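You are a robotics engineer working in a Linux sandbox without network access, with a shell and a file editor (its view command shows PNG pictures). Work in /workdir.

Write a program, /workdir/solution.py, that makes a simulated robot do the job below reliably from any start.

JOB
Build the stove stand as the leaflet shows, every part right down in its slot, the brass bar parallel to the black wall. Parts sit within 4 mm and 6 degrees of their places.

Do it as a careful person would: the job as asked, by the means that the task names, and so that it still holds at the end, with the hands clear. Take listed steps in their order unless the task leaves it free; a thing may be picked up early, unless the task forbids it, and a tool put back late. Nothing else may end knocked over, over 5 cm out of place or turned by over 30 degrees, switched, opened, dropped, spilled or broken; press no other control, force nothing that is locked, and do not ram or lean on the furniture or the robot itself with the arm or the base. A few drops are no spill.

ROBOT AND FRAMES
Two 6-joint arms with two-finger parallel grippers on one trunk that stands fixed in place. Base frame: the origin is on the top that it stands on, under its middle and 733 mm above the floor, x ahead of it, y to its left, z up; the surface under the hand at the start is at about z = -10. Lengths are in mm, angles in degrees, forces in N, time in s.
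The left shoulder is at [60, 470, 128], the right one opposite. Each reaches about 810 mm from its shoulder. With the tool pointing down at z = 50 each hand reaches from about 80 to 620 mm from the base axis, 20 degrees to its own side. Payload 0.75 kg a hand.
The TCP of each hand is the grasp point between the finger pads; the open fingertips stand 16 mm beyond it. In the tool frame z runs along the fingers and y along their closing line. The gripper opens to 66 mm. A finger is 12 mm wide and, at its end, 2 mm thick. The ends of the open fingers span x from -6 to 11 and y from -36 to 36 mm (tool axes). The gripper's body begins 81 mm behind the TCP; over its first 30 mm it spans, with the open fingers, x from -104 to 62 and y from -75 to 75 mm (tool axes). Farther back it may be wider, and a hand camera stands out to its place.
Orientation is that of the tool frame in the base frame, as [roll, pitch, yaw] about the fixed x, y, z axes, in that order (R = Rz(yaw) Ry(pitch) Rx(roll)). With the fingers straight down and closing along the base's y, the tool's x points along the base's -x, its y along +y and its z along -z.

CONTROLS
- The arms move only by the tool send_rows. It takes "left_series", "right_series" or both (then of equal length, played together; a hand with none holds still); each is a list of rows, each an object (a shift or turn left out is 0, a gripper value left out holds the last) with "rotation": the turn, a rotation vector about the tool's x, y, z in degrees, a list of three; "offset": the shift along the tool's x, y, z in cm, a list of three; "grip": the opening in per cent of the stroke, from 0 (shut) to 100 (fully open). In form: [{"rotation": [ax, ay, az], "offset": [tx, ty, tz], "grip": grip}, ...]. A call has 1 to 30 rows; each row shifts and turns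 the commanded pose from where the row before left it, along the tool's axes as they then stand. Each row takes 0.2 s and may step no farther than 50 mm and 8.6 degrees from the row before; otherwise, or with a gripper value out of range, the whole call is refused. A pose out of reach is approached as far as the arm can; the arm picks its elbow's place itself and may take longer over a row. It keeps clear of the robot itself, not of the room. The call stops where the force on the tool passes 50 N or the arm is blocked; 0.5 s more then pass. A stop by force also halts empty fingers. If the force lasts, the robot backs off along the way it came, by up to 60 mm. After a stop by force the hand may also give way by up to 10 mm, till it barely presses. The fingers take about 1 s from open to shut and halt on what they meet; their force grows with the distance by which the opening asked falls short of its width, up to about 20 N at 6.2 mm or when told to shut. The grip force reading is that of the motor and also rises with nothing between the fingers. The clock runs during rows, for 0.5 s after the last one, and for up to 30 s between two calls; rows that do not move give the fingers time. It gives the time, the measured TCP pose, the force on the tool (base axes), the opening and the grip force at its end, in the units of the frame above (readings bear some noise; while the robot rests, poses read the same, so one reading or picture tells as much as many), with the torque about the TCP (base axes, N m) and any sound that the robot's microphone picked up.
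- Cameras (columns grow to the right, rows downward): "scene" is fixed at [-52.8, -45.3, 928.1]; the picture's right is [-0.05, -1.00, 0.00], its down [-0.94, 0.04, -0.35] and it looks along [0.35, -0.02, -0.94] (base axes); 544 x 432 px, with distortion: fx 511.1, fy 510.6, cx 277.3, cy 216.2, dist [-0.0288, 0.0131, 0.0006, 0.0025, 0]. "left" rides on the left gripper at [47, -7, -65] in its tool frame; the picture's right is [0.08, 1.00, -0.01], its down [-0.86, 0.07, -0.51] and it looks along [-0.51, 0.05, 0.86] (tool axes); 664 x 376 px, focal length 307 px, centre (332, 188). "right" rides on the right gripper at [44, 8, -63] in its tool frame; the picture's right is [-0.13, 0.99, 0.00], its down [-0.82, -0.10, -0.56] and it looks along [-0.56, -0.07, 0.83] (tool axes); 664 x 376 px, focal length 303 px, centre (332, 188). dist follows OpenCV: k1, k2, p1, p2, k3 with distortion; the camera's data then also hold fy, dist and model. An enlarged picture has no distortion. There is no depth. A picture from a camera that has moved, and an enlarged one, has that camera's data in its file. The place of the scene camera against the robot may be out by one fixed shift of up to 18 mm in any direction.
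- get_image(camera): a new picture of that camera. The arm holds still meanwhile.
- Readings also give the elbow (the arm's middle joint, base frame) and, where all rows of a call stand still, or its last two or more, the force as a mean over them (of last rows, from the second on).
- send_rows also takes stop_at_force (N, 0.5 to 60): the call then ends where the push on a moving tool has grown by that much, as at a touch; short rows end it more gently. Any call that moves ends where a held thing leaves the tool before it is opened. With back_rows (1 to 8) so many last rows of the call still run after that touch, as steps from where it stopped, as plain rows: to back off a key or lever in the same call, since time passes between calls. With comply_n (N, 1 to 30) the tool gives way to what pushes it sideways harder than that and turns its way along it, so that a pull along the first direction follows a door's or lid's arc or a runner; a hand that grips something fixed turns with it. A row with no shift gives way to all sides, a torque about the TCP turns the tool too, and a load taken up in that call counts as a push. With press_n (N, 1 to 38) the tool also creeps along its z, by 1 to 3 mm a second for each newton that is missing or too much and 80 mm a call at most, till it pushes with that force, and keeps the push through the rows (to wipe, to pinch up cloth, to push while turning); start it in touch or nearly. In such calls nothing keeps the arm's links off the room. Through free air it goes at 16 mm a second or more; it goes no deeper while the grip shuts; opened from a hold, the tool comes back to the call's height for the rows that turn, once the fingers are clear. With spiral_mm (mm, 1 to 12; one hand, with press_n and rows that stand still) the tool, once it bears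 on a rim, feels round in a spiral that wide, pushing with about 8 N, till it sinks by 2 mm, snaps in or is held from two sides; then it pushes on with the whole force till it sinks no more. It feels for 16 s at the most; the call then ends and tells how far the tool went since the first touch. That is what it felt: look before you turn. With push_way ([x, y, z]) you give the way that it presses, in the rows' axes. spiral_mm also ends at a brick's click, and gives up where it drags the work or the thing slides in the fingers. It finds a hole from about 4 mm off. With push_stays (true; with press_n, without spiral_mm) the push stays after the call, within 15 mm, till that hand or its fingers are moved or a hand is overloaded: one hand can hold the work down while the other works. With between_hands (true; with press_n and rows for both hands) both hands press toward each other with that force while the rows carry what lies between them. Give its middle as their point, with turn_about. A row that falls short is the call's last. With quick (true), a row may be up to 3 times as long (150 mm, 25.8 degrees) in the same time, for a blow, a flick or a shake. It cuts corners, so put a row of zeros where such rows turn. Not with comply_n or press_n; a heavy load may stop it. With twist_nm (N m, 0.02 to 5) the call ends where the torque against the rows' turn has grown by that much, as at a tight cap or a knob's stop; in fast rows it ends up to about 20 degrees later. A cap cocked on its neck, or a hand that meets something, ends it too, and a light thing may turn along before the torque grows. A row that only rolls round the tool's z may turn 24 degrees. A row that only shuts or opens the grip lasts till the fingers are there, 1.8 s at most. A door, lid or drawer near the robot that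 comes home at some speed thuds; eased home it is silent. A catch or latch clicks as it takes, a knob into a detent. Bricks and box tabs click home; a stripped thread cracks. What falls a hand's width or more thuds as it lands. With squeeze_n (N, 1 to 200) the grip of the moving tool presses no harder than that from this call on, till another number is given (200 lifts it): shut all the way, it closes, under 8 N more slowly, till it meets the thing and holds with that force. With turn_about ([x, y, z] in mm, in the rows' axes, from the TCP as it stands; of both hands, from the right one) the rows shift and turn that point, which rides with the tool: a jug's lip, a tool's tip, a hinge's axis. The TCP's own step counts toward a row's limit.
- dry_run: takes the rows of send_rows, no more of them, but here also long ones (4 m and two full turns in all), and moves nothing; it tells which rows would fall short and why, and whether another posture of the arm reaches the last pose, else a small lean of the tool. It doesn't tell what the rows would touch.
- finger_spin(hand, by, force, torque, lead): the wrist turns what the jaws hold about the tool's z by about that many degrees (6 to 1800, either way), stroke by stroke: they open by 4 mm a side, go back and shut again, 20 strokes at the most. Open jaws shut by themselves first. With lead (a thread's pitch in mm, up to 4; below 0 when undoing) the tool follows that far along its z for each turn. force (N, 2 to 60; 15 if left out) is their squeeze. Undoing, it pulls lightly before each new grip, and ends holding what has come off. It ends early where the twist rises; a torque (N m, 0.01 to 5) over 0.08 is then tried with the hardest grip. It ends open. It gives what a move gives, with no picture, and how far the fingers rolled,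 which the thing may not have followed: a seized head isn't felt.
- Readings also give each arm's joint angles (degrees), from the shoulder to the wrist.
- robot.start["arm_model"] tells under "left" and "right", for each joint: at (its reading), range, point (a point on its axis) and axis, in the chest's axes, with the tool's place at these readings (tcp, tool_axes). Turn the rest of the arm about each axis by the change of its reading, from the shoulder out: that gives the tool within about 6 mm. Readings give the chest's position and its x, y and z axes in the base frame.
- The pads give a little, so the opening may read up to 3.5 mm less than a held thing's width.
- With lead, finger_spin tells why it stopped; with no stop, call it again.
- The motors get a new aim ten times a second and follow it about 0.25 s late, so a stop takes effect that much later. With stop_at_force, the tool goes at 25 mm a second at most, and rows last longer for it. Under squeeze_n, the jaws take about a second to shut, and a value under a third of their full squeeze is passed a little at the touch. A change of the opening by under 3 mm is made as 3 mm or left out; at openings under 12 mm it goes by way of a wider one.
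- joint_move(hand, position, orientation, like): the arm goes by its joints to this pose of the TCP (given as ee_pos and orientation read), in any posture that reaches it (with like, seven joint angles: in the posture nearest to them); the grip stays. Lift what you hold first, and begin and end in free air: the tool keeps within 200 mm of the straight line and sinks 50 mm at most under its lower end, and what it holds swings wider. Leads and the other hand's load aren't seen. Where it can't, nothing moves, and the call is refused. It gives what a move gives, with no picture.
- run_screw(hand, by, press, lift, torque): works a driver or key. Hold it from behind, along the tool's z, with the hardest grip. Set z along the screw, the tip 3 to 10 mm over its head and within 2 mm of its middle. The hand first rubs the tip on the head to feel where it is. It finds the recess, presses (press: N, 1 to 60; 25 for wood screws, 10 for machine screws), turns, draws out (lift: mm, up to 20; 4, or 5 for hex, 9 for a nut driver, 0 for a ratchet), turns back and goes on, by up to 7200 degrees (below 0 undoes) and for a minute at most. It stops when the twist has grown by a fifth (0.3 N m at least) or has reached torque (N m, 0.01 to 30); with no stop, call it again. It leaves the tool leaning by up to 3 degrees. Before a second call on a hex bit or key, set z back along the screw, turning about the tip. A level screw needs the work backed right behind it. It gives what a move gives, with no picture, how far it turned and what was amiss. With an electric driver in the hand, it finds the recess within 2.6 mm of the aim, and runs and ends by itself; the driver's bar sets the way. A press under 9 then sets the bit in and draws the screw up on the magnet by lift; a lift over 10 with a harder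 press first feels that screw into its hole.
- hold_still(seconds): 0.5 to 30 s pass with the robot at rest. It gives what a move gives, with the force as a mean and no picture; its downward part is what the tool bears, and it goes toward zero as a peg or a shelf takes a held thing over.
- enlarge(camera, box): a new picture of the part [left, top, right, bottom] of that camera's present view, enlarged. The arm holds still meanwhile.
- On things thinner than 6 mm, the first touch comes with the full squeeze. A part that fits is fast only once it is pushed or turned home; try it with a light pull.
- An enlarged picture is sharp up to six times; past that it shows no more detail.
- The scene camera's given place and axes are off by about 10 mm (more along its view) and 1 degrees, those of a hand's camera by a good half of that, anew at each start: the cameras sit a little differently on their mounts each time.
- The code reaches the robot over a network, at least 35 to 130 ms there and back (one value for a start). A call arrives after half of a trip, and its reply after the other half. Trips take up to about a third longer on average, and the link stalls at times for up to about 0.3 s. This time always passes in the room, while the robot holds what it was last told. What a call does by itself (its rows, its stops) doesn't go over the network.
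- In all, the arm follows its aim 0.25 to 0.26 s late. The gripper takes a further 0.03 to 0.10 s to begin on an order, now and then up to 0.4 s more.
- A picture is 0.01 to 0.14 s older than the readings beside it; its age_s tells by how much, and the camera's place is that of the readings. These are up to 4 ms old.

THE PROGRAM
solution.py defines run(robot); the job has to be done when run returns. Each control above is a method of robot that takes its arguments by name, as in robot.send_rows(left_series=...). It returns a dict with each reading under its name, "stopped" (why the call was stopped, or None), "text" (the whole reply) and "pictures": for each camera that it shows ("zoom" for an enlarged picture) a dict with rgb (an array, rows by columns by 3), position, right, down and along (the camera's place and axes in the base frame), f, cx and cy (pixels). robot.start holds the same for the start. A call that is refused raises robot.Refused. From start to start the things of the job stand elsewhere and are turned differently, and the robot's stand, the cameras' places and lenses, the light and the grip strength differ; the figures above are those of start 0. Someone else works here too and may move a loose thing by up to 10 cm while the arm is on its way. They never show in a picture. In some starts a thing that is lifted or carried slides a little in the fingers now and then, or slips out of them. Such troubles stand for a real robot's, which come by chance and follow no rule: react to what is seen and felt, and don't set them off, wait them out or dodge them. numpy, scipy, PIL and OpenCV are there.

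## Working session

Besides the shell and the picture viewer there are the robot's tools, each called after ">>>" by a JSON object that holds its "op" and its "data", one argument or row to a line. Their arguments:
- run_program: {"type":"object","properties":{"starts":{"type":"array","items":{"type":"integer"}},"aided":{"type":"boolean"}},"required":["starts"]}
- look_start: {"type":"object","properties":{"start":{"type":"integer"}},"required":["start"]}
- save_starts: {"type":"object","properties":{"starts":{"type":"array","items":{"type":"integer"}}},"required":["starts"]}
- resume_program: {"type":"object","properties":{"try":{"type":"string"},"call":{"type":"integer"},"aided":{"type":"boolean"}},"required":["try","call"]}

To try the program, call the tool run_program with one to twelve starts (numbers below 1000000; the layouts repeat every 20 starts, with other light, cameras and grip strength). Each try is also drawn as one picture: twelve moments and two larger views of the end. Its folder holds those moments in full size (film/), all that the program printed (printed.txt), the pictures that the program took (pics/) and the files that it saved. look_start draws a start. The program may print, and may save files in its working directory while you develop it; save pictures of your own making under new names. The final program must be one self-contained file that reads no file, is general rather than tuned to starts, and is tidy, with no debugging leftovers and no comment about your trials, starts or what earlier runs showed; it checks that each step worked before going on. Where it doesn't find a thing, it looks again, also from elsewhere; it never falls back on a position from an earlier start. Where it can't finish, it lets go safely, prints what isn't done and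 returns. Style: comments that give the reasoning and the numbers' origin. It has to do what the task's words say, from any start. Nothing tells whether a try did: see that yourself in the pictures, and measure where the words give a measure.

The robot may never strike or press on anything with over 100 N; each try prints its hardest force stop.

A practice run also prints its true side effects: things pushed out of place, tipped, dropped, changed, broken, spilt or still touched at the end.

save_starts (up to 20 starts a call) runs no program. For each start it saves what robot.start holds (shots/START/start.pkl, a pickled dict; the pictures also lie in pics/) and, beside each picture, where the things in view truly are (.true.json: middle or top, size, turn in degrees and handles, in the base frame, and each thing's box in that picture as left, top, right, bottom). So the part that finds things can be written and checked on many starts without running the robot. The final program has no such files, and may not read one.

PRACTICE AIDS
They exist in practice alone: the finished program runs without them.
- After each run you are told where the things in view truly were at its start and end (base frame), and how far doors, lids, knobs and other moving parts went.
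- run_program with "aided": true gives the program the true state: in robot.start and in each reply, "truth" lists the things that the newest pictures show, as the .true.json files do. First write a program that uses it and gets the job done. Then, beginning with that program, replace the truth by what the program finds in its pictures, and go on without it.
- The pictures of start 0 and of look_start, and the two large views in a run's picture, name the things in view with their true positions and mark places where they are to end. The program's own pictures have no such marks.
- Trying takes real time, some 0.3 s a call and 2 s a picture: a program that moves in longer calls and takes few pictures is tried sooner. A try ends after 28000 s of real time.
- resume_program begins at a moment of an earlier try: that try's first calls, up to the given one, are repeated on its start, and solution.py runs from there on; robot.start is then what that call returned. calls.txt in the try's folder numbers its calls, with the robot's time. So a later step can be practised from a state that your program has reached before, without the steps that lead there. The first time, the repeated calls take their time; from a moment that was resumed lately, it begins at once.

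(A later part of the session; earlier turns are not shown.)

>>> {"op": "run_program", "data": {
  "starts": [8,10,17],
  "aided": true
}}

```text
start 8: the program ran to its end; ended at 1 s after 7 calls; force stops 0; side effects: none; picture: runs/003_start8/film.png
truly, at the start (base frame, mm): cast foot middle [340.0, 83.0, 9.0], turned 101.0 degrees; priming dish middle [214.0, 203.0, 6.0], turned -167.0 degrees; purple burner middle [253.0, 351.0, 14.0], turned 162.0 degrees; grooved post middle [427.0, 334.0, 45.0], turned 78.0 degrees; grooved post middle [417.0, 291.0, 45.0], turned 78.0 degrees; grooved post middle [408.0, 248.0, 45.0], turned 78.0 degrees; grooved post middle [399.0, 204.0, 45.0], turned 78.0 degrees; vented wall middle [383.0, -238.0, 35.0], turned -178.0 degrees; vented wall middle [382.0, -204.0, 35.0], turned -178.0 degrees; vented wall middle [381.0, -170.0, 35.0], turned -178.0 degrees; port wall middle [380.0, -138.0, 35.0], turned -178.0 degrees; brass cross bar middle [377.0, -70.0, 19.0], turned -178.0 degrees; steel cross bar middle [378.0, -103.0, 19.0], turned -178.0 degrees; plate holder middle [380.0, -154.0, 7.0], turned -88.0 degrees; post holder middle [413.0, 269.0, 8.0], turned -102.0 degrees; leaflet middle [595.0, 59.0, 116.0], turned -80.0 degrees
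truly, at the end (base frame, mm): cast foot middle [340.0, 83.0, 9.0], turned 101.0 degrees; priming dish middle [214.0, 203.0, 6.0], turned -167.0 degrees; purple burner middle [253.0, 351.0, 14.0], turned 162.0 degrees; grooved post middle [427.0, 334.0, 45.0], turned 78.0 degrees; grooved post middle [417.0, 291.0, 45.0], turned 78.0 degrees; grooved post middle [408.0, 248.0, 45.0], turned 78.0 degrees; grooved post middle [399.0, 204.0, 45.0], turned 78.0 degrees; vented wall middle [383.0, -238.0, 35.0], turned -178.0 degrees; vented wall middle [382.0, -204.0, 35.0], turned -178.0 degrees; vented wall middle [381.0, -170.0, 35.0], turned -178.0 degrees; port wall middle [380.0, -138.0, 35.0], turned -178.0 degrees; brass cross bar middle [377.0, -70.0, 19.0], turned -178.0 degrees; steel cross bar middle [378.0, -103.0, 19.0], turned -178.0 degrees; plate holder middle [380.0, -154.0, 7.0], turned -88.0 degrees; post holder middle [413.0, 269.0, 8.0], turned -102.0 degrees; leaflet middle [595.0, 59.0, 116.0], turned -80.0 degrees
, 18.0], 'yaw': -88.0, 'tilt': 0, 'foot_top_z': [-2.0, 16.0]}, {'name': 'post holder', 'centre': [413.0, 269.0, 8.0], 'size': [186.0, 53.0, 19.0], 'yaw': -102.0, 'tilt': 0, 'foot_top_z': [-2.0, 18.0]}, {'name': 'leaflet', 'centre': [595.0, 59.0, 116.0], 'size': [363.0, 182.0, 235.0], 'yaw': -80.0, 'tilt': 0, 'foot_top_z': [-2.0, 233.0]}]
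cast foot [203, 175, 296, 249] {'position': array([ 59.9,  36.6, 916.5]), 'right': array([ 0.0218, -0.9998,  0.    ]), 'down': array([-0.9569, -0.0208, -0.2895]), 'along': array([ 0.2895,  0.0063, -0.9572]), 'f': 3130.6, 'cx': 409.2, 'cy': 241.2, 'age_s': 0.091, 'rgb': (435, 544, 3)}
priming dish [159, 267, 196, 296] {'position': array([ 59.9,  36.6, 916.5]), 'right': array([ 0.0218, -0.9998,  0.    ]), 'down': array([-0.9569, -0.0208, -0.2895]), 'along': array([ 0.2895,  0.0063, -0.9572]), 'f': 7853.9, 'cx': 1673.8, 'cy': -745.3, 'age_s': 0.094, 'rgb': (435, 544, 3)}
purple burner [75, 243, 109, 270] {'position': array([ 59.9,  36.6, 916.5]), 'right': array([ 0.0218, -0.9998,  0.    ]), 'down': array([-0.9569, -0.0208, -0.2895]), 'along': array([ 0.2895,  0.0063, -0.9572]), 'f': 8389.8, 'cx': 3118.6, 'cy': -419.3, 'age_s': 0.074, 'rgb': (435, 544, 3)}
steel cross bar [316, 160, 395, 224] {'position': array([ 59.9,  36.6, 916.5]), 'right': array([ 0.0218, -0.9998,  0.    ]), 'down': array([-0.9569, -0.0208, -0.2895]), 'along': array([ 0.2895,  0.0063, -0.9572]), 'f': 3624.6, 'cx': -287.7, 'cy': 380.9, 'age_s': 0.087, 'rgb': (435, 544, 3)}
plate holder [314, 130, 458, 246] {'position': array([ 59.9,  36.6, 916.5]), 'right': array([ 0.0218, -0.9998,  0.    ]), 'down': array([-0.9569, -0.0208, -0.2895]), 'along': array([ 0.2895,  0.0063, -0.9572]), 'f': 1993.4, 'cx': -151.1, 'cy': 323.2, 'age_s': 0.101, 'rgb': (435, 544, 3)}
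post holder [80, 113, 210, 218] {'position': array([ 59.9,  36.6, 916.5]), 'right': array([ 0.0218, -0.9998,  0.    ]), 'down': array([-0.9569, -0.0208, -0.2895]), 'along': array([ 0.2895,  0.0063, -0.9572]), 'f': 2199.4, 'cx': 800.2, 'cy': 427.0, 'age_s': 0.104, 'rgb': (435, 544, 3)}
leaflet [135, 0, 397, 157] {'position': array([ 59.9,  36.6, 916.5]), 'right': array([ 0.0218, -0.9998,  0.    ]), 'down': array([-0.9569, -0.0208, -0.2895]), 'along': array([ 0.2895,  0.0063, -0.9572]), 'f': 1100.5, 'cx': 286.3, 'cy': 456.6, 'age_s': 0.084, 'rgb': (435, 544, 3)}
2.05 times; it has an f, cx and cy of its own
dict_keys(['stopped', 'text', '2.05 times; it has an f, cx and cy of its own', 'truth', 'pictures'])

start 10: the program ran to its end; ended at 0 s after 7 calls; force stops 0; side effects: none; picture: runs/003_start10/film.png
truly, at the start (base frame, mm): cast foot middle [285.0, -26.0, 6.0], turned -69.0 degrees; priming dish middle [157.0, 220.0, 2.0], turned 36.0 degrees; purple burner middle [120.0, 23.0, 11.0], turned 19.0 degrees; grooved post middle [367.0, 311.0, 42.0], turned 79.0 degrees; grooved post middle [362.0, 267.0, 42.0], turned 83.0 degrees; grooved post middle [357.0, 223.0, 42.0], turned 83.0 degrees; grooved post middle [351.0, 178.0, 42.0], turned 83.0 degrees; vented wall middle [144.0, -344.0, 32.0], turned -179.0 degrees; vented wall middle [143.0, -311.0, 32.0], turned -179.0 degrees; vented wall middle [142.0, -277.0, 32.0], turned -179.0 degrees; port wall middle [141.0, -244.0, 32.0], turned -179.0 degrees; brass cross bar middle [140.0, -175.0, 15.0], turned -179.0 degrees; steel cross bar middle [140.0, -209.0, 15.0], turned -179.0 degrees; leaflet middle [512.0, -115.0, 118.0], turned -101.0 degrees; post holder middle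 [359.0, 245.0, 5.0], turned -97.0 degrees; plate holder middle [142.0, -260.0, 4.0], turned -89.0 degrees
truly, at the end (base frame, mm): cast foot middle [285.0, -26.0, 6.0], turned -69.0 degrees; priming dish middle [157.0, 220.0, 2.0], turned 36.0 degrees; purple burner middle [120.0, 23.0, 11.0], turned 19.0 degrees; grooved post middle [367.0, 311.0, 42.0], turned 79.0 degrees; grooved post middle [362.0, 267.0, 42.0], turned 83.0 degrees; grooved post middle [357.0, 223.0, 42.0], turned 83.0 degrees; grooved post middle [351.0, 178.0, 42.0], turned 83.0 degrees; vented wall middle [144.0, -344.0, 32.0], turned -179.0 degrees; vented wall middle [143.0, -311.0, 32.0], turned -179.0 degrees; vented wall middle [142.0, -277.0, 32.0], turned -179.0 degrees; port wall middle [141.0, -244.0, 32.0], turned -179.0 degrees; brass cross bar middle [140.0, -175.0, 15.0], turned -179.0 degrees; steel cross bar middle [140.0, -209.0, 15.0], turned -179.0 degrees; leaflet middle [512.0, -115.0, 118.0], turned -101.0 degrees; post holder middle [359.0, 245.0, 5.0], turned -97.0 degrees; plate holder middle [142.0, -260.0, 4.0], turned -89.0 degrees
, 'tilt': 0, 'foot_top_z': [-5.0, 241.0]}, {'name': 'post holder', 'centre': [359.0, 245.0, 5.0], 'size': [187.0, 54.0, 20.0], 'yaw': -97.0, 'tilt': 0, 'foot_top_z': [-5.0, 15.0]}, {'name': 'plate holder', 'centre': [142.0, -260.0, 4.0], 'size': [205.0, 134.0, 18.0], 'yaw': -89.0, 'tilt': 0, 'foot_top_z': [-5.0, 13.0]}]
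cast foot [260, 221, 360, 301] {'position': array([-282. , -597.7,  433.8]), 'right': array([ 0.75  , -0.6614,  0.    ]), 'down': array([-0.2568, -0.2912, -0.9216]), 'along': array([ 0.6095,  0.6912, -0.3882]), 'f': 2973.0, 'cx': 118.9, 'cy': -49.0, 'age_s': 0.023, 'rgb': (435, 544, 3)}
priming dish [148, 223, 183, 251] {'position': array([-282. , -597.7,  433.8]), 'right': array([ 0.75  , -0.6614,  0.    ]), 'down': array([-0.2568, -0.2912, -0.9216]), 'along': array([ 0.6095,  0.6912, -0.3882]), 'f': 8310.3, 'cx': 2042.1, 'cy': -162.7, 'age_s': 0.05, 'rgb': (435, 544, 3)}
purple burner [191, 265, 229, 296] {'position': array([-282. , -597.7,  433.8]), 'right': array([ 0.75  , -0.6614,  0.    ]), 'down': array([-0.2568, -0.2912, -0.9216]), 'along': array([ 0.6095,  0.6912, -0.3882]), 'f': 7678.0, 'cx': 1281.3, 'cy': -743.9, 'age_s': 0.03, 'rgb': (435, 544, 3)}
steel cross bar [272, 297, 385, 387] {'position': array([-282. , -597.7,  433.8]), 'right': array([ 0.75  , -0.6614,  0.    ]), 'down': array([-0.2568, -0.2912, -0.9216]), 'along': array([ 0.6095,  0.6912, -0.3882]), 'f': 2629.8, 'cx': 47.3, 'cy': -407.3, 'age_s': 0.033, 'rgb': (435, 544, 3)}
leaflet [303, 69, 544, 292] {'position': array([-282. , -597.7,  433.8]), 'right': array([ 0.75  , -0.6614,  0.    ]), 'down': array([-0.2568, -0.2912, -0.9216]), 'along': array([ 0.6095,  0.6912, -0.3882]), 'f': 1062.6, 'cx': -5.1, 'cy': 279.6, 'age_s': 0.037, 'rgb': (435, 544, 3)}
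post holder [188, 146, 300, 236] {'position': array([-282. , -597.7,  433.8]), 'right': array([ 0.75  , -0.6614,  0.    ]), 'down': array([-0.2568, -0.2912, -0.9216]), 'along': array([ 0.6095,  0.6912, -0.3882]), 'f': 2643.1, 'cx': 455.3, 'cy': 318.7, 'age_s': 0.03, 'rgb': (435, 544, 3)}
plate holder [254, 262, 469, 432] {'position': array([-282. , -597.7,  433.8]), 'right': array([ 0.75  , -0.6614,  0.    ]), 'down': array([-0.2568, -0.2912, -0.9216]), 'along': array([ 0.6095,  0.6912, -0.3882]), 'f': 1379.1, 'cx': 70.2, 'cy': -123.3, 'age_s': 0.024, 'rgb': (435, 544, 3)}
2.52 times; it has an f, cx and cy of its own
dict_keys(['stopped', 'text', '2.52 times; it has an f, cx and cy of its own', 'truth', 'pictures'])

start 17: the program ran to its end; ended at 1 s after 7 calls; force stops 0; side effects: none; picture: runs/003_start17/film.png
truly, at the start (base frame, mm): cast foot middle [370.0, 126.0, 6.0], turned -167.0 degrees; priming dish middle [231.0, 152.0, 2.0], turned 112.0 degrees; purple burner middle [183.0, 319.0, 12.0], turned 11.0 degrees; grooved post middle [273.0, 416.0, 45.0], turned 93.0 degrees; grooved post middle [280.0, 368.0, 45.0], turned 104.0 degrees; grooved post middle [286.0, 320.0, 45.0], turned 98.0 degrees; grooved post middle [293.0, 272.0, 45.0], turned 98.0 degrees; vented wall middle [323.0, -254.0, 34.0], turned -168.0 degrees; vented wall middle [315.0, -217.0, 34.0], turned -168.0 degrees; vented wall middle [307.0, -181.0, 34.0], turned -168.0 degrees; port wall middle [300.0, -147.0, 34.0], turned -168.0 degrees; brass cross bar middle [284.0, -73.0, 16.0], turned -168.0 degrees; steel cross bar middle [292.0, -109.0, 16.0], turned -168.0 degrees; post holder middle [283.0, 344.0, 5.0], turned -82.0 degrees; plate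 holder middle [303.0, -163.0, 4.0], turned -78.0 degrees; leaflet middle [606.0, 26.0, 135.0], turned -78.0 degrees
truly, at the end (base frame, mm): cast foot middle [370.0, 126.0, 6.0], turned -167.0 degrees; priming dish middle [231.0, 152.0, 2.0], turned 112.0 degrees; purple burner middle [183.0, 319.0, 12.0], turned 11.0 degrees; grooved post middle [273.0, 416.0, 45.0], turned 93.0 degrees; grooved post middle [280.0, 368.0, 45.0], turned 104.0 degrees; grooved post middle [286.0, 320.0, 45.0], turned 98.0 degrees; grooved post middle [293.0, 272.0, 45.0], turned 98.0 degrees; vented wall middle [323.0, -254.0, 34.0], turned -168.0 degrees; vented wall middle [315.0, -217.0, 34.0], turned -168.0 degrees; vented wall middle [307.0, -181.0, 34.0], turned -168.0 degrees; port wall middle [300.0, -147.0, 34.0], turned -168.0 degrees; brass cross bar middle [284.0, -73.0, 16.0], turned -168.0 degrees; steel cross bar middle [292.0, -109.0, 16.0], turned -168.0 degrees; post holder middle [283.0, 344.0, 5.0], turned -82.0 degrees; plate holder middle [303.0, -163.0, 4.0], turned -78.0 degrees; leaflet middle [606.0, 26.0, 135.0], turned -78.0 degrees
0, 'tilt': 0, 'foot_top_z': [-6.0, 15.0]}, {'name': 'plate holder', 'centre': [303.0, -163.0, 4.0], 'size': [224.0, 146.0, 19.0], 'yaw': -78.0, 'tilt': 0, 'foot_top_z': [-6.0, 13.0]}, {'name': 'leaflet', 'centre': [606.0, 26.0, 135.0], 'size': [401.0, 212.0, 283.0], 'yaw': -78.0, 'tilt': 0, 'foot_top_z': [-6.0, 277.0]}]
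cast foot [211, 201, 320, 288] {'position': array([-333.7,  435.8,  577.5]), 'right': array([-0.4456, -0.8952,  0.    ]), 'down': array([-0.4826,  0.2402, -0.8423]), 'along': array([ 0.754 , -0.3753, -0.539 ]), 'f': 2858.1, 'cx': 382.9, 'cy': 18.8, 'age_s': 0.012, 'rgb': (435, 544, 3)}
priming dish [265, 283, 312, 321] {'position': array([-333.7,  435.8,  577.5]), 'right': array([-0.4456, -0.8952,  0.    ]), 'down': array([-0.4826,  0.2402, -0.8423]), 'along': array([ 0.754 , -0.3753, -0.539 ]), 'f': 6569.8, 'cx': 263.0, 'cy': -897.1, 'age_s': 0.013, 'rgb': (435, 544, 3)}
purple burner [165, 338, 215, 379] {'position': array([-333.7,  435.8,  577.5]), 'right': array([-0.4456, -0.8952,  0.    ]), 'down': array([-0.4826,  0.2402, -0.8423]), 'along': array([ 0.754 , -0.3753, -0.539 ]), 'f': 6037.1, 'cx': 1305.2, 'cy': -1404.3, 'age_s': 0.04, 'rgb': (435, 544, 3)}
steel cross bar [364, 192, 455, 264] {'position': array([-333.7,  435.8,  577.5]), 'right': array([-0.4456, -0.8952,  0.    ]), 'down': array([-0.4826,  0.2402, -0.8423]), 'along': array([ 0.754 , -0.3753, -0.539 ]), 'f': 3417.9, 'cx': -455.0, 'cy': 77.9, 'age_s': 0.04, 'rgb': (435, 544, 3)}
post holder [56, 230, 239, 377] {'position': array([-333.7,  435.8,  577.5]), 'right': array([-0.4456, -0.8952,  0.    ]), 'down': array([-0.4826,  0.2402, -0.8423]), 'along': array([ 0.754 , -0.3753, -0.539 ]), 'f': 1685.4, 'cx': 687.0, 'cy': -74.6, 'age_s': 0.027, 'rgb': (435, 544, 3)}
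plate holder [352, 144, 512, 272] {'position': array([-333.7,  435.8,  577.5]), 'right': array([-0.4456, -0.8952,  0.    ]), 'down': array([-0.4826,  0.2402, -0.8423]), 'along': array([ 0.754 , -0.3753, -0.539 ]), 'f': 1942.1, 'cx': -218.1, 'cy': 206.0, 'age_s': 0.027, 'rgb': (435, 544, 3)}
leaflet [131, 7, 390, 214] {'position': array([-333.7,  435.8,  577.5]), 'right': array([-0.4456, -0.8952,  0.    ]), 'down': array([-0.4826,  0.2402, -0.8423]), 'along': array([ 0.754 , -0.3753, -0.539 ]), 'f': 1198.7, 'cx': 329.6, 'cy': 414.8, 'age_s': 0.038, 'rgb': (435, 544, 3)}
2.09 times; it has an f, cx and cy of its own
dict_keys(['stopped', 'text', '2.09 times; it has an f, cx and cy of its own', 'truth', 'pictures'])
```

```bash
cd /workdir && ls runs/003_start8 runs/003_start8/pics runs/003_start8/film; cat > mont.py <<'E'
import sys
from PIL import Image
def mont(files,out,cols=3,scale=1.0):
    ims=[Image.open(f).convert('RGB') if isinstance(f,str) else Image.fromarray(f) for f in files]
    ims=[i.resize((int(i.width*scale),int(i.height*scale)),Image.LANCZOS) if scale!=1 else i for i in ims]
    w=max(i.width for i in ims);h=max(i.height for i in ims)
    W=Image.new('RGB',(w*cols,h*((len(ims)+cols-1)//cols)))
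    for k,i in enumerate(ims): W.paste(i,(w*(k%cols),h*(k//cols)))
    W.save(out)
if __name__=='__main__':
    mont(sys.argv[4:],sys.argv[1],int(sys.argv[2]),float(sys.argv[3]))
E
python3 mont.py pics/a.png 3 1 runs/003_start17/pics/00[1-6]*.png; python3 mont.py pics/b.png 3 1 runs/003_start8/pics/00[167]*.png runs/003_start10/pics/00[467]*.png
```

```text
runs/003_start8:
calls.txt
film
film.png
pics
printed.txt
solution.py

runs/003_start8/film:
00_0s.png
01_0s.png
02_0s.png
03_0s.png
04_0s.png
05_0s.png
06_1s.png
07_1s.png
08_1s.png
09_1s.png
10_1s.png
11_1s.png

runs/003_start8/pics:
000_left.json
000_left.png
000_right.json
000_right.png
000_scene.json
000_scene.png
001_zoom.json
001_zoom.png
002_zoom.json
002_zoom.png
003_zoom.json
003_zoom.png
004_zoom.json
004_zoom.png
005_zoom.json
005_zoom.png
006_zoom.json
006_zoom.png
007_zoom.json
007_zoom.png
```

View /workdir/pics/a.png

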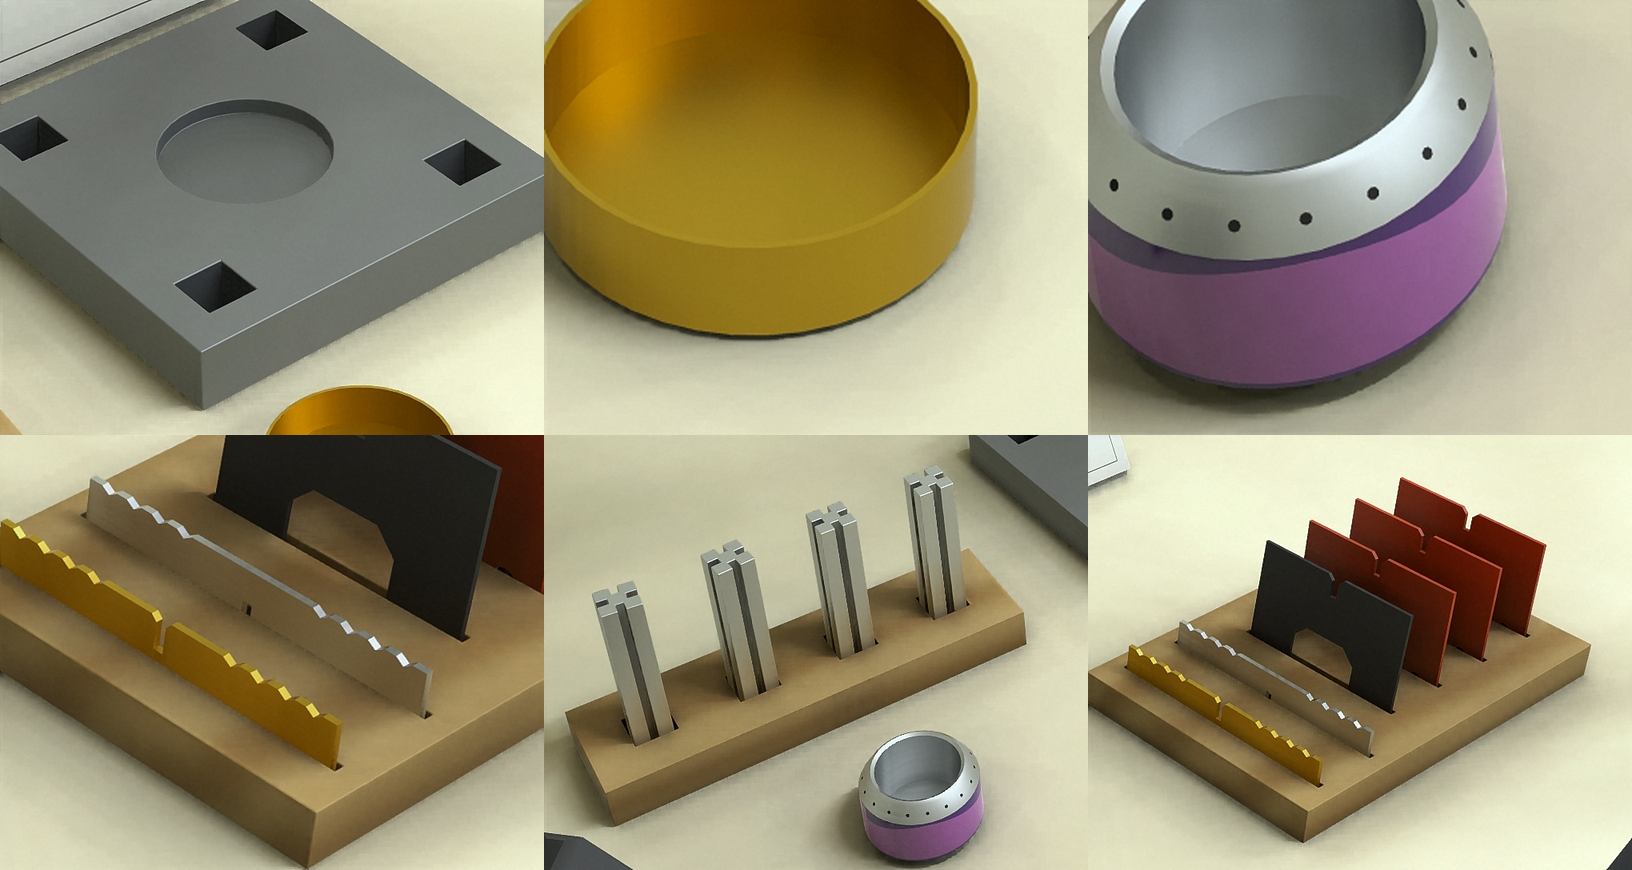

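View /workdir/pics/b.png

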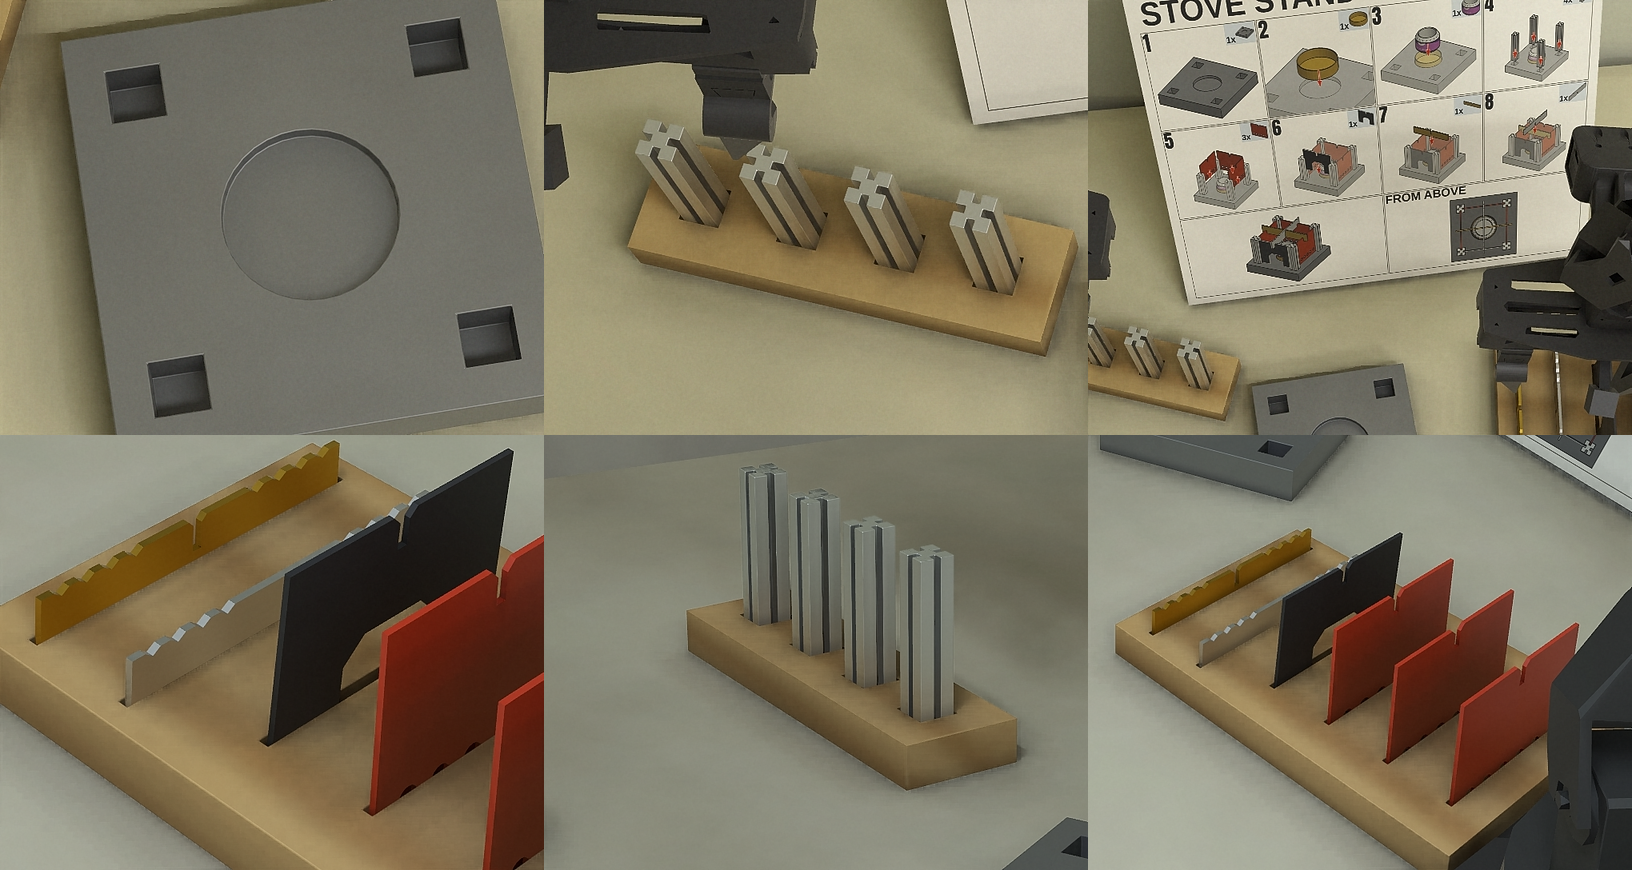

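```bash
cd /workdir && cat > solution.py <<'E'
import numpy as np
def run(robot):
    for c in [(246,30),(297,22),(350,20),(200,80),(250,75),(300,68),(350,62),(232,116),(326,106)]:
        z=robot.enlarge(camera='scene',box=[c[0]-32,max(0,c[1]-26),c[0]+32,c[1]+26])
E
```

```text
(no output)
```

>>> {"op": "run_program", "data": {
  "starts": [8],
  "aided": true
}}

```text
start 8: the program ran to its end; ended at 1 s after 9 calls; force stops 0; side effects: none; picture: runs/004_start8/film.png
truly, at the start (base frame, mm): cast foot middle [340.0, 83.0, 9.0], turned 101.0 degrees; priming dish middle [214.0, 203.0, 6.0], turned -167.0 degrees; purple burner middle [253.0, 351.0, 14.0], turned 162.0 degrees; grooved post middle [427.0, 334.0, 45.0], turned 78.0 degrees; grooved post middle [417.0, 291.0, 45.0], turned 78.0 degrees; grooved post middle [408.0, 248.0, 45.0], turned 78.0 degrees; grooved post middle [399.0, 204.0, 45.0], turned 78.0 degrees; vented wall middle [383.0, -238.0, 35.0], turned -178.0 degrees; vented wall middle [382.0, -204.0, 35.0], turned -178.0 degrees; vented wall middle [381.0, -170.0, 35.0], turned -178.0 degrees; port wall middle [380.0, -138.0, 35.0], turned -178.0 degrees; brass cross bar middle [377.0, -70.0, 19.0], turned -178.0 degrees; steel cross bar middle [378.0, -103.0, 19.0], turned -178.0 degrees; plate holder middle [380.0, -154.0, 7.0], turned -88.0 degrees; post holder middle [413.0, 269.0, 8.0], turned -102.0 degrees; leaflet middle [595.0, 59.0, 116.0], turned -80.0 degrees
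truly, at the end (base frame, mm): cast foot middle [340.0, 83.0, 9.0], turned 101.0 degrees; priming dish middle [214.0, 203.0, 6.0], turned -167.0 degrees; purple burner middle [253.0, 351.0, 14.0], turned 162.0 degrees; grooved post middle [427.0, 334.0, 45.0], turned 78.0 degrees; grooved post middle [417.0, 291.0, 45.0], turned 78.0 degrees; grooved post middle [408.0, 248.0, 45.0], turned 78.0 degrees; grooved post middle [399.0, 204.0, 45.0], turned 78.0 degrees; vented wall middle [383.0, -238.0, 35.0], turned -178.0 degrees; vented wall middle [382.0, -204.0, 35.0], turned -178.0 degrees; vented wall middle [381.0, -170.0, 35.0], turned -178.0 degrees; port wall middle [380.0, -138.0, 35.0], turned -178.0 degrees; brass cross bar middle [377.0, -70.0, 19.0], turned -178.0 degrees; steel cross bar middle [378.0, -103.0, 19.0], turned -178.0 degrees; plate holder middle [380.0, -154.0, 7.0], turned -88.0 degrees; post holder middle [413.0, 269.0, 8.0], turned -102.0 degrees; leaflet middle [595.0, 59.0, 116.0], turned -80.0 degrees
```

```bash
cd /workdir && python3 mont.py pics/a.png 3 1 runs/004_start8/pics/00[1-9]*.png; cat runs/004_start8/calls.txt
```

```text
1 0.1 s enlarge
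2 0.1 s enlarge
3 0.2 s enlarge
4 0.3 s enlarge
5 0.4 s enlarge
6 0.4 s enlarge
7 0.5 s enlarge
8 0.6 s enlarge
9 0.7 s enlarge
```

View /workdir/pics/a.png

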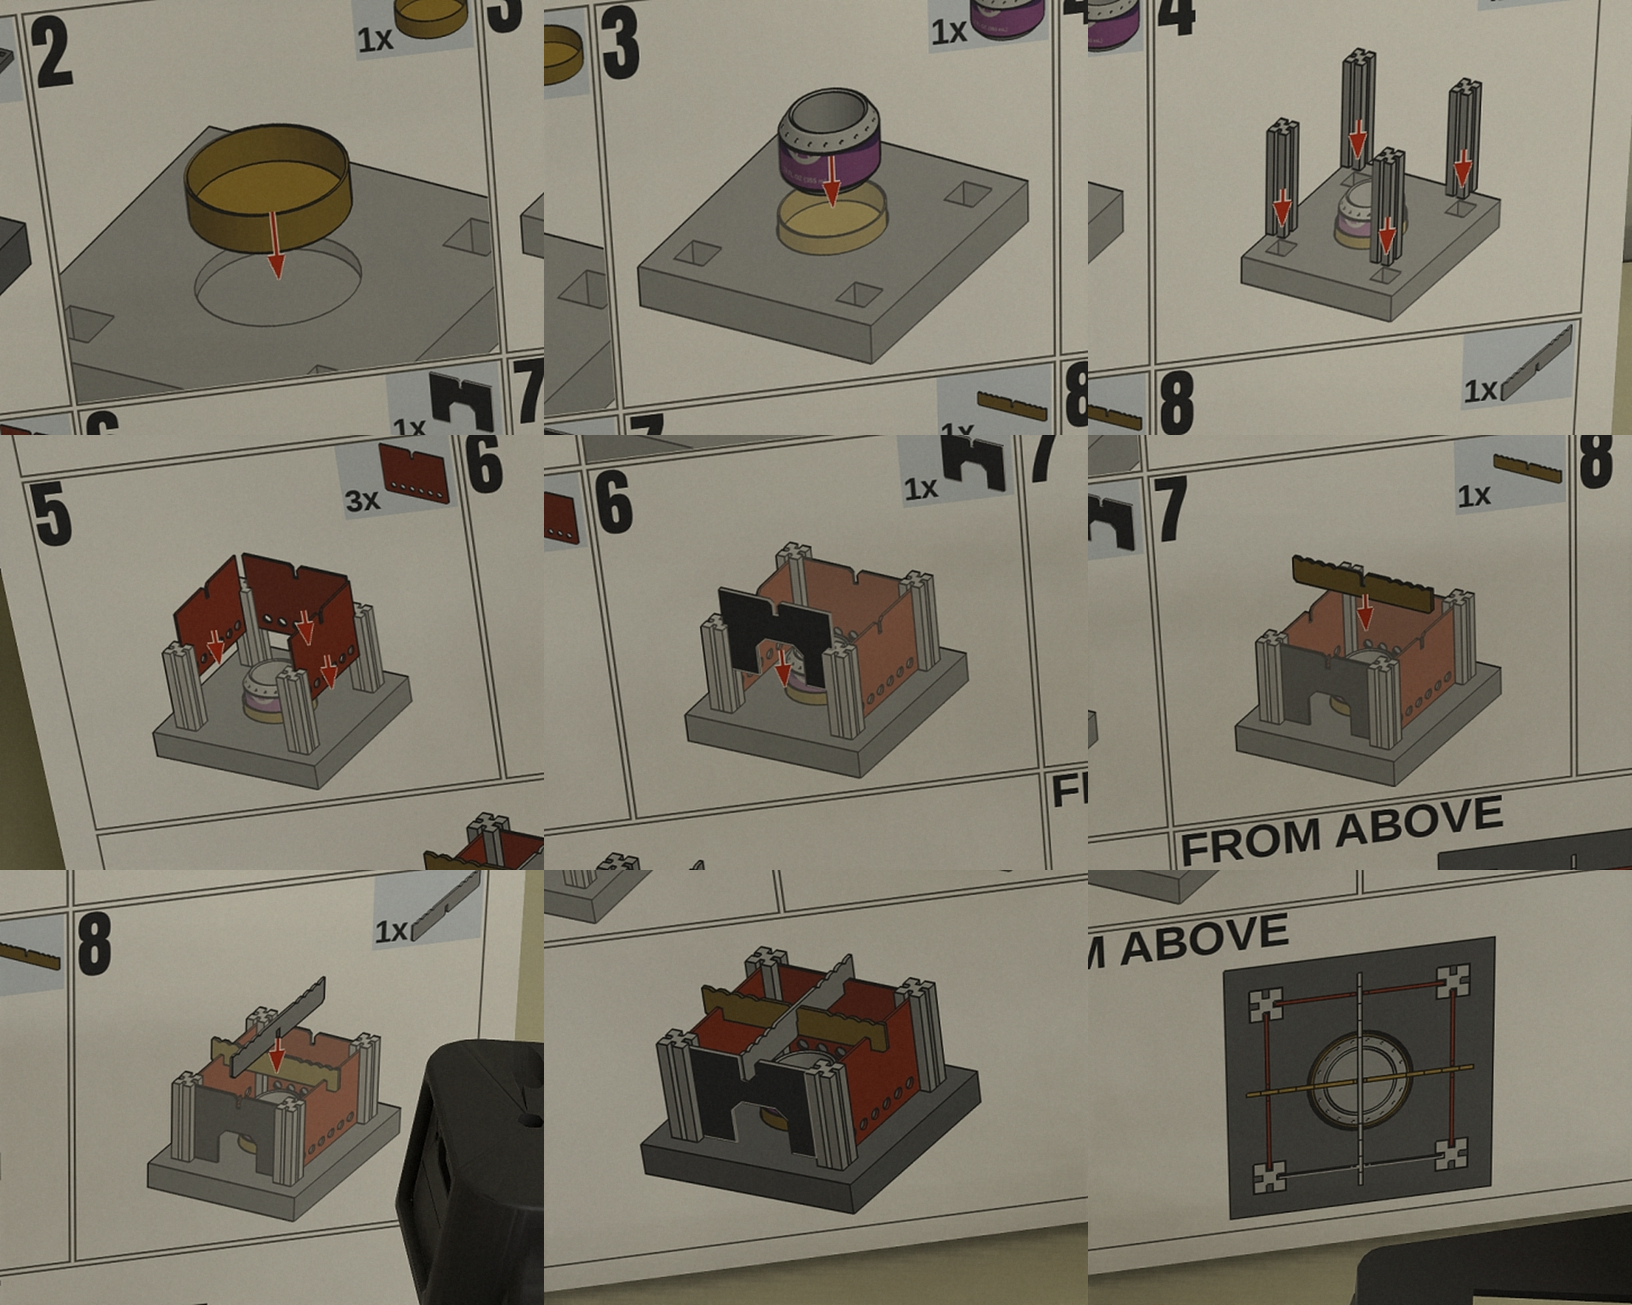

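```bash
cd /workdir && mkdir -p dev && cat > dev/base0.py <<'E'
import numpy as np, pickle, time, os
from scipy.spatial.transform import Rotation as Rot
def T_of(p,R):
    T=np.eye(4);T[:3,:3]=R;T[:3,3]=p;return T
def read(r,h): return T_of(r[h+'_ee_pos'],Rot.from_euler('xyz',r[h+'_orientation'],degrees=True).as_matrix())
def rows_between(A,B,mm=25,deg=6,n=None):
    rv=Rot.from_matrix(A[:3,:3].T@B[:3,:3]).as_rotvec(); d=B[:3,3]-A[:3,3]
    n=n or max(1,int(np.ceil(max(np.linalg.norm(d)/mm,np.degrees(np.linalg.norm(rv))/deg))))
    out=[]
    for i in range(n):
        R=A[:3,:3]@Rot.from_rotvec(rv*i/n).as_matrix()
        out.append({'offset':list(R.T@d/n/10),'rotation':list(np.degrees(rv)/n)})
    return out
DOWN=np.diag([-1.,1,-1])
def Rz(a): return Rot.from_euler('z',a,degrees=True).as_matrix()
def Ry(a): return Rot.from_euler('y',a,degrees=True).as_matrix()
def Rx(a): return Rot.from_euler('x',a,degrees=True).as_matrix()
E
cat dev/base0.py - > solution.py <<'E'
def run(robot):
    print(os.getcwd())
    h='left'
    log=[]
    def send(rows,tag,**k):
        t0=time.time()
        r=robot.send_rows(**{h+'_series':rows},**k)
        print(tag,r['t'],r[h+'_ee_pos'],r[h+'_orientation'],r[h+'_contact_force'],r[h+'_joint angles'],r['stopped'],list(r['pictures']),round(time.time()-t0,2))
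        return r
    r=send([{}],'zero'); print(r['text'])
    for i in range(2): send([{}],'zero')
    send([{'offset':[2,0,2]}]*4,'move')
    for i in range(2): send([{}],'zero')
    for ax in range(3):
        for sg in (1,-1):
            for i in range(12):
                o=[0,0,0];o[ax]=0.1*sg
                send([{'offset':o}],f'ax{ax} {sg}')
    t0=time.time(); r=robot.get_image(camera='left'); print(r['text'],r.keys(),time.time()-t0)
    t0=time.time(); r=robot.enlarge(camera='left',box=[200,50,460,250]); print(r['text'],r['pictures']['zoom']['rgb'].shape,time.time()-t0)
    r=robot.dry_run(left_series=[{'offset':[-60,0,0]}]); print(r)
    r=robot.dry_run(left_series=[{'offset':[-6,0,0]}]); print(r)
E
```

```text
(no output)
```

>>> {"op": "run_program", "data": {
  "starts": [0]
}}

```text
start 0: the program ran to its end; ended at 61 s after 82 calls; force stops 0; side effects: none; picture: runs/005_start0/film.png
truly, at the start (base frame, mm): cast foot middle [267.0, -64.0, 1.0], turned 10.0 degrees; priming dish middle [171.0, 223.0, -3.0], turned 68.0 degrees; purple burner middle [170.0, 85.0, 6.0], turned 158.0 degrees; grooved post middle [365.0, 222.0, 36.0], turned 96.0 degrees; grooved post middle [369.0, 178.0, 36.0], turned 96.0 degrees; grooved post middle [373.0, 135.0, 36.0], turned -172.0 degrees; grooved post middle [378.0, 91.0, 36.0], turned -82.0 degrees; vented wall middle [348.0, -411.0, 26.0], turned 164.0 degrees; vented wall middle [357.0, -379.0, 26.0], turned 164.0 degrees; vented wall middle [366.0, -347.0, 26.0], turned 164.0 degrees; port wall middle [375.0, -317.0, 26.0], turned 164.0 degrees; brass cross bar middle [394.0, -252.0, 10.0], turned 164.0 degrees; steel cross bar middle [385.0, -283.0, 10.0], turned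 164.0 degrees; leaflet middle [538.0, 54.0, 115.0], turned -91.0 degrees; plate holder middle [371.0, -331.0, -1.0], turned -106.0 degrees; post holder middle [371.0, 156.0, 0.0], turned -84.0 degrees
truly, at the end (base frame, mm): cast foot middle [267.0, -64.0, 1.0], turned 10.0 degrees; priming dish middle [171.0, 223.0, -3.0], turned 68.0 degrees; purple burner middle [170.0, 85.0, 6.0], turned 158.0 degrees; grooved post middle [369.0, 178.0, 36.0], turned 96.0 degrees; grooved post middle [373.0, 135.0, 36.0], turned -172.0 degrees; grooved post middle [378.0, 91.0, 36.0], turned -82.0 degrees; vented wall middle [348.0, -411.0, 26.0], turned 164.0 degrees; vented wall middle [357.0, -379.0, 26.0], turned 164.0 degrees; vented wall middle [366.0, -347.0, 26.0], turned 164.0 degrees; port wall middle [375.0, -317.0, 26.0], turned 164.0 degrees; brass cross bar middle [394.0, -252.0, 10.0], turned 164.0 degrees; steel cross bar middle [385.0, -283.0, 10.0], turned 164.0 degrees; post holder middle [371.0, 156.0, 0.0], turned -84.0 degrees; plate holder middle [371.0, -331.0, -1.0], turned -106.0 degrees; leaflet middle [538.0, 54.0, 115.0], turned -91.0 degrees
[] 0.54
ax2 1 49.6 [271.4, 35.4, 120.5] [179.6, 0.0, 179.7] [-0.1, -1.1, 1.9] [64.1, 26.9, 0.0, 72.4, -0.1, 81.1, 63.8] None [] 0.35
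ax2 1 50.4 [271.3, 35.6, 119.1] [179.5, 0.0, 179.7] [0.7, -2.2, 2.2] [64.1, 26.9, 0.0, 72.7, -0.1, 80.9, 63.8] None [] 0.36
ax2 1 51.1 [271.1, 35.6, 118.1] [179.5, 0.0, 179.7] [0.8, -1.7, 1.7] [64.1, 26.9, 0.0, 72.9, -0.1, 80.7, 63.8] None [] 0.37
ax2 -1 51.9 [271.1, 35.6, 117.9] [179.5, 0.0, 179.7] [0.7, -1.2, 1.3] [64.1, 26.9, 0.0, 72.9, -0.1, 80.6, 63.8] None [] 0.34
ax2 -1 52.7 [271.1, 35.6, 117.9] [179.5, 0.0, 179.7] [1.1, -0.4, 1.5] [64.1, 26.9, 0.0, 72.9, -0.1, 80.6, 63.8] None [] 0.37
ax2 -1 53.4 [271.1, 35.6, 117.9] [179.5, 0.0, 179.7] [-0.3, 1.1, -0.3] [64.1, 26.9, 0.0, 72.9, -0.1, 80.6, 63.8] None [] 0.36
ax2 -1 54.2 [270.9, 36.0, 117.9] [179.4, -0.1, 179.7] [-1.2, 1.2, 0.1] [64.1, 26.9, 0.0, 72.9, -0.1, 80.8, 63.8] None [] 0.57
ax2 -1 54.9 [270.7, 36.9, 118.0] [179.2, -0.2, 179.7] [-1.6, 3.9, -1.2] [64.1, 26.9, 0.0, 72.9, -0.1, 81.0, 63.8] None [] 0.4
ax2 -1 55.7 [270.5, 37.3, 118.5] [179.1, -0.3, 179.7] [-3.5, 5.2, -1.9] [64.1, 26.9, 0.0, 72.8, -0.1, 81.2, 63.8] None [] 0.41
ax2 -1 56.6 [270.2, 37.6, 118.8] [179.0, -0.3, 179.7] [-3.4, 5.4, -0.9] [64.1, 26.9, 0.0, 72.7, -0.1, 81.4, 63.8] None [] 0.45
ax2 -1 57.3 [270.5, 37.0, 120.8] [179.1, -0.3, 179.7] [-3.1, 6.4, -1.5] [64.1, 26.9, 0.0, 72.4, -0.1, 81.7, 63.8] None [] 0.39
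ax2 -1 58.1 [270.3, 37.4, 120.8] [179.0, -0.3, 179.7] [-2.8, 4.9, -1.8] [64.1, 26.9, 0.0, 72.4, -0.1, 81.8, 63.8] None [] 0.38
ax2 -1 58.9 [270.0, 37.7, 120.5] [178.9, -0.4, 179.7] [-2.0, 4.9, -3.2] [64.1, 26.9, 0.0, 72.4, -0.1, 81.9, 63.8] None [] 0.38
ax2 -1 59.6 [270.0, 37.7, 121.0] [178.8, -0.4, 179.7] [-2.3, 4.8, -1.8] [64.1, 26.9, 0.0, 72.3, -0.1, 82.1, 63.8] None [] 0.56
ax2 -1 60.4 [270.3, 37.1, 122.9] [178.9, -0.4, 179.7] [-1.7, 5.1, -2.4] [64.1, 26.9, 0.0, 71.9, -0.1, 82.4, 63.8] None [] 0.39
taken dict_keys(['stopped', 'text', 'taken', 'pictures']) 0.34182238578796387
1.88 times; it has an f, cx and cy of its own (376, 664, 3) 0.29976916313171387
{'stopped': None, 'text': 'left hand would fall short: row 1 (row 1: the arm is stretched; short by 444.0 mm and 0.0 degrees; no clear posture reaches the last pose from here)', 'left hand would fall short': 'row 1 (row 1: the arm is stretched; short by 444.0 mm and 0.0 degrees; no clear posture reaches the last pose from here)', 'pictures': {}}
{'stopped': None, 'text': 'every row is in reach', 'every row is in reach': '', 'pictures': {}}
```

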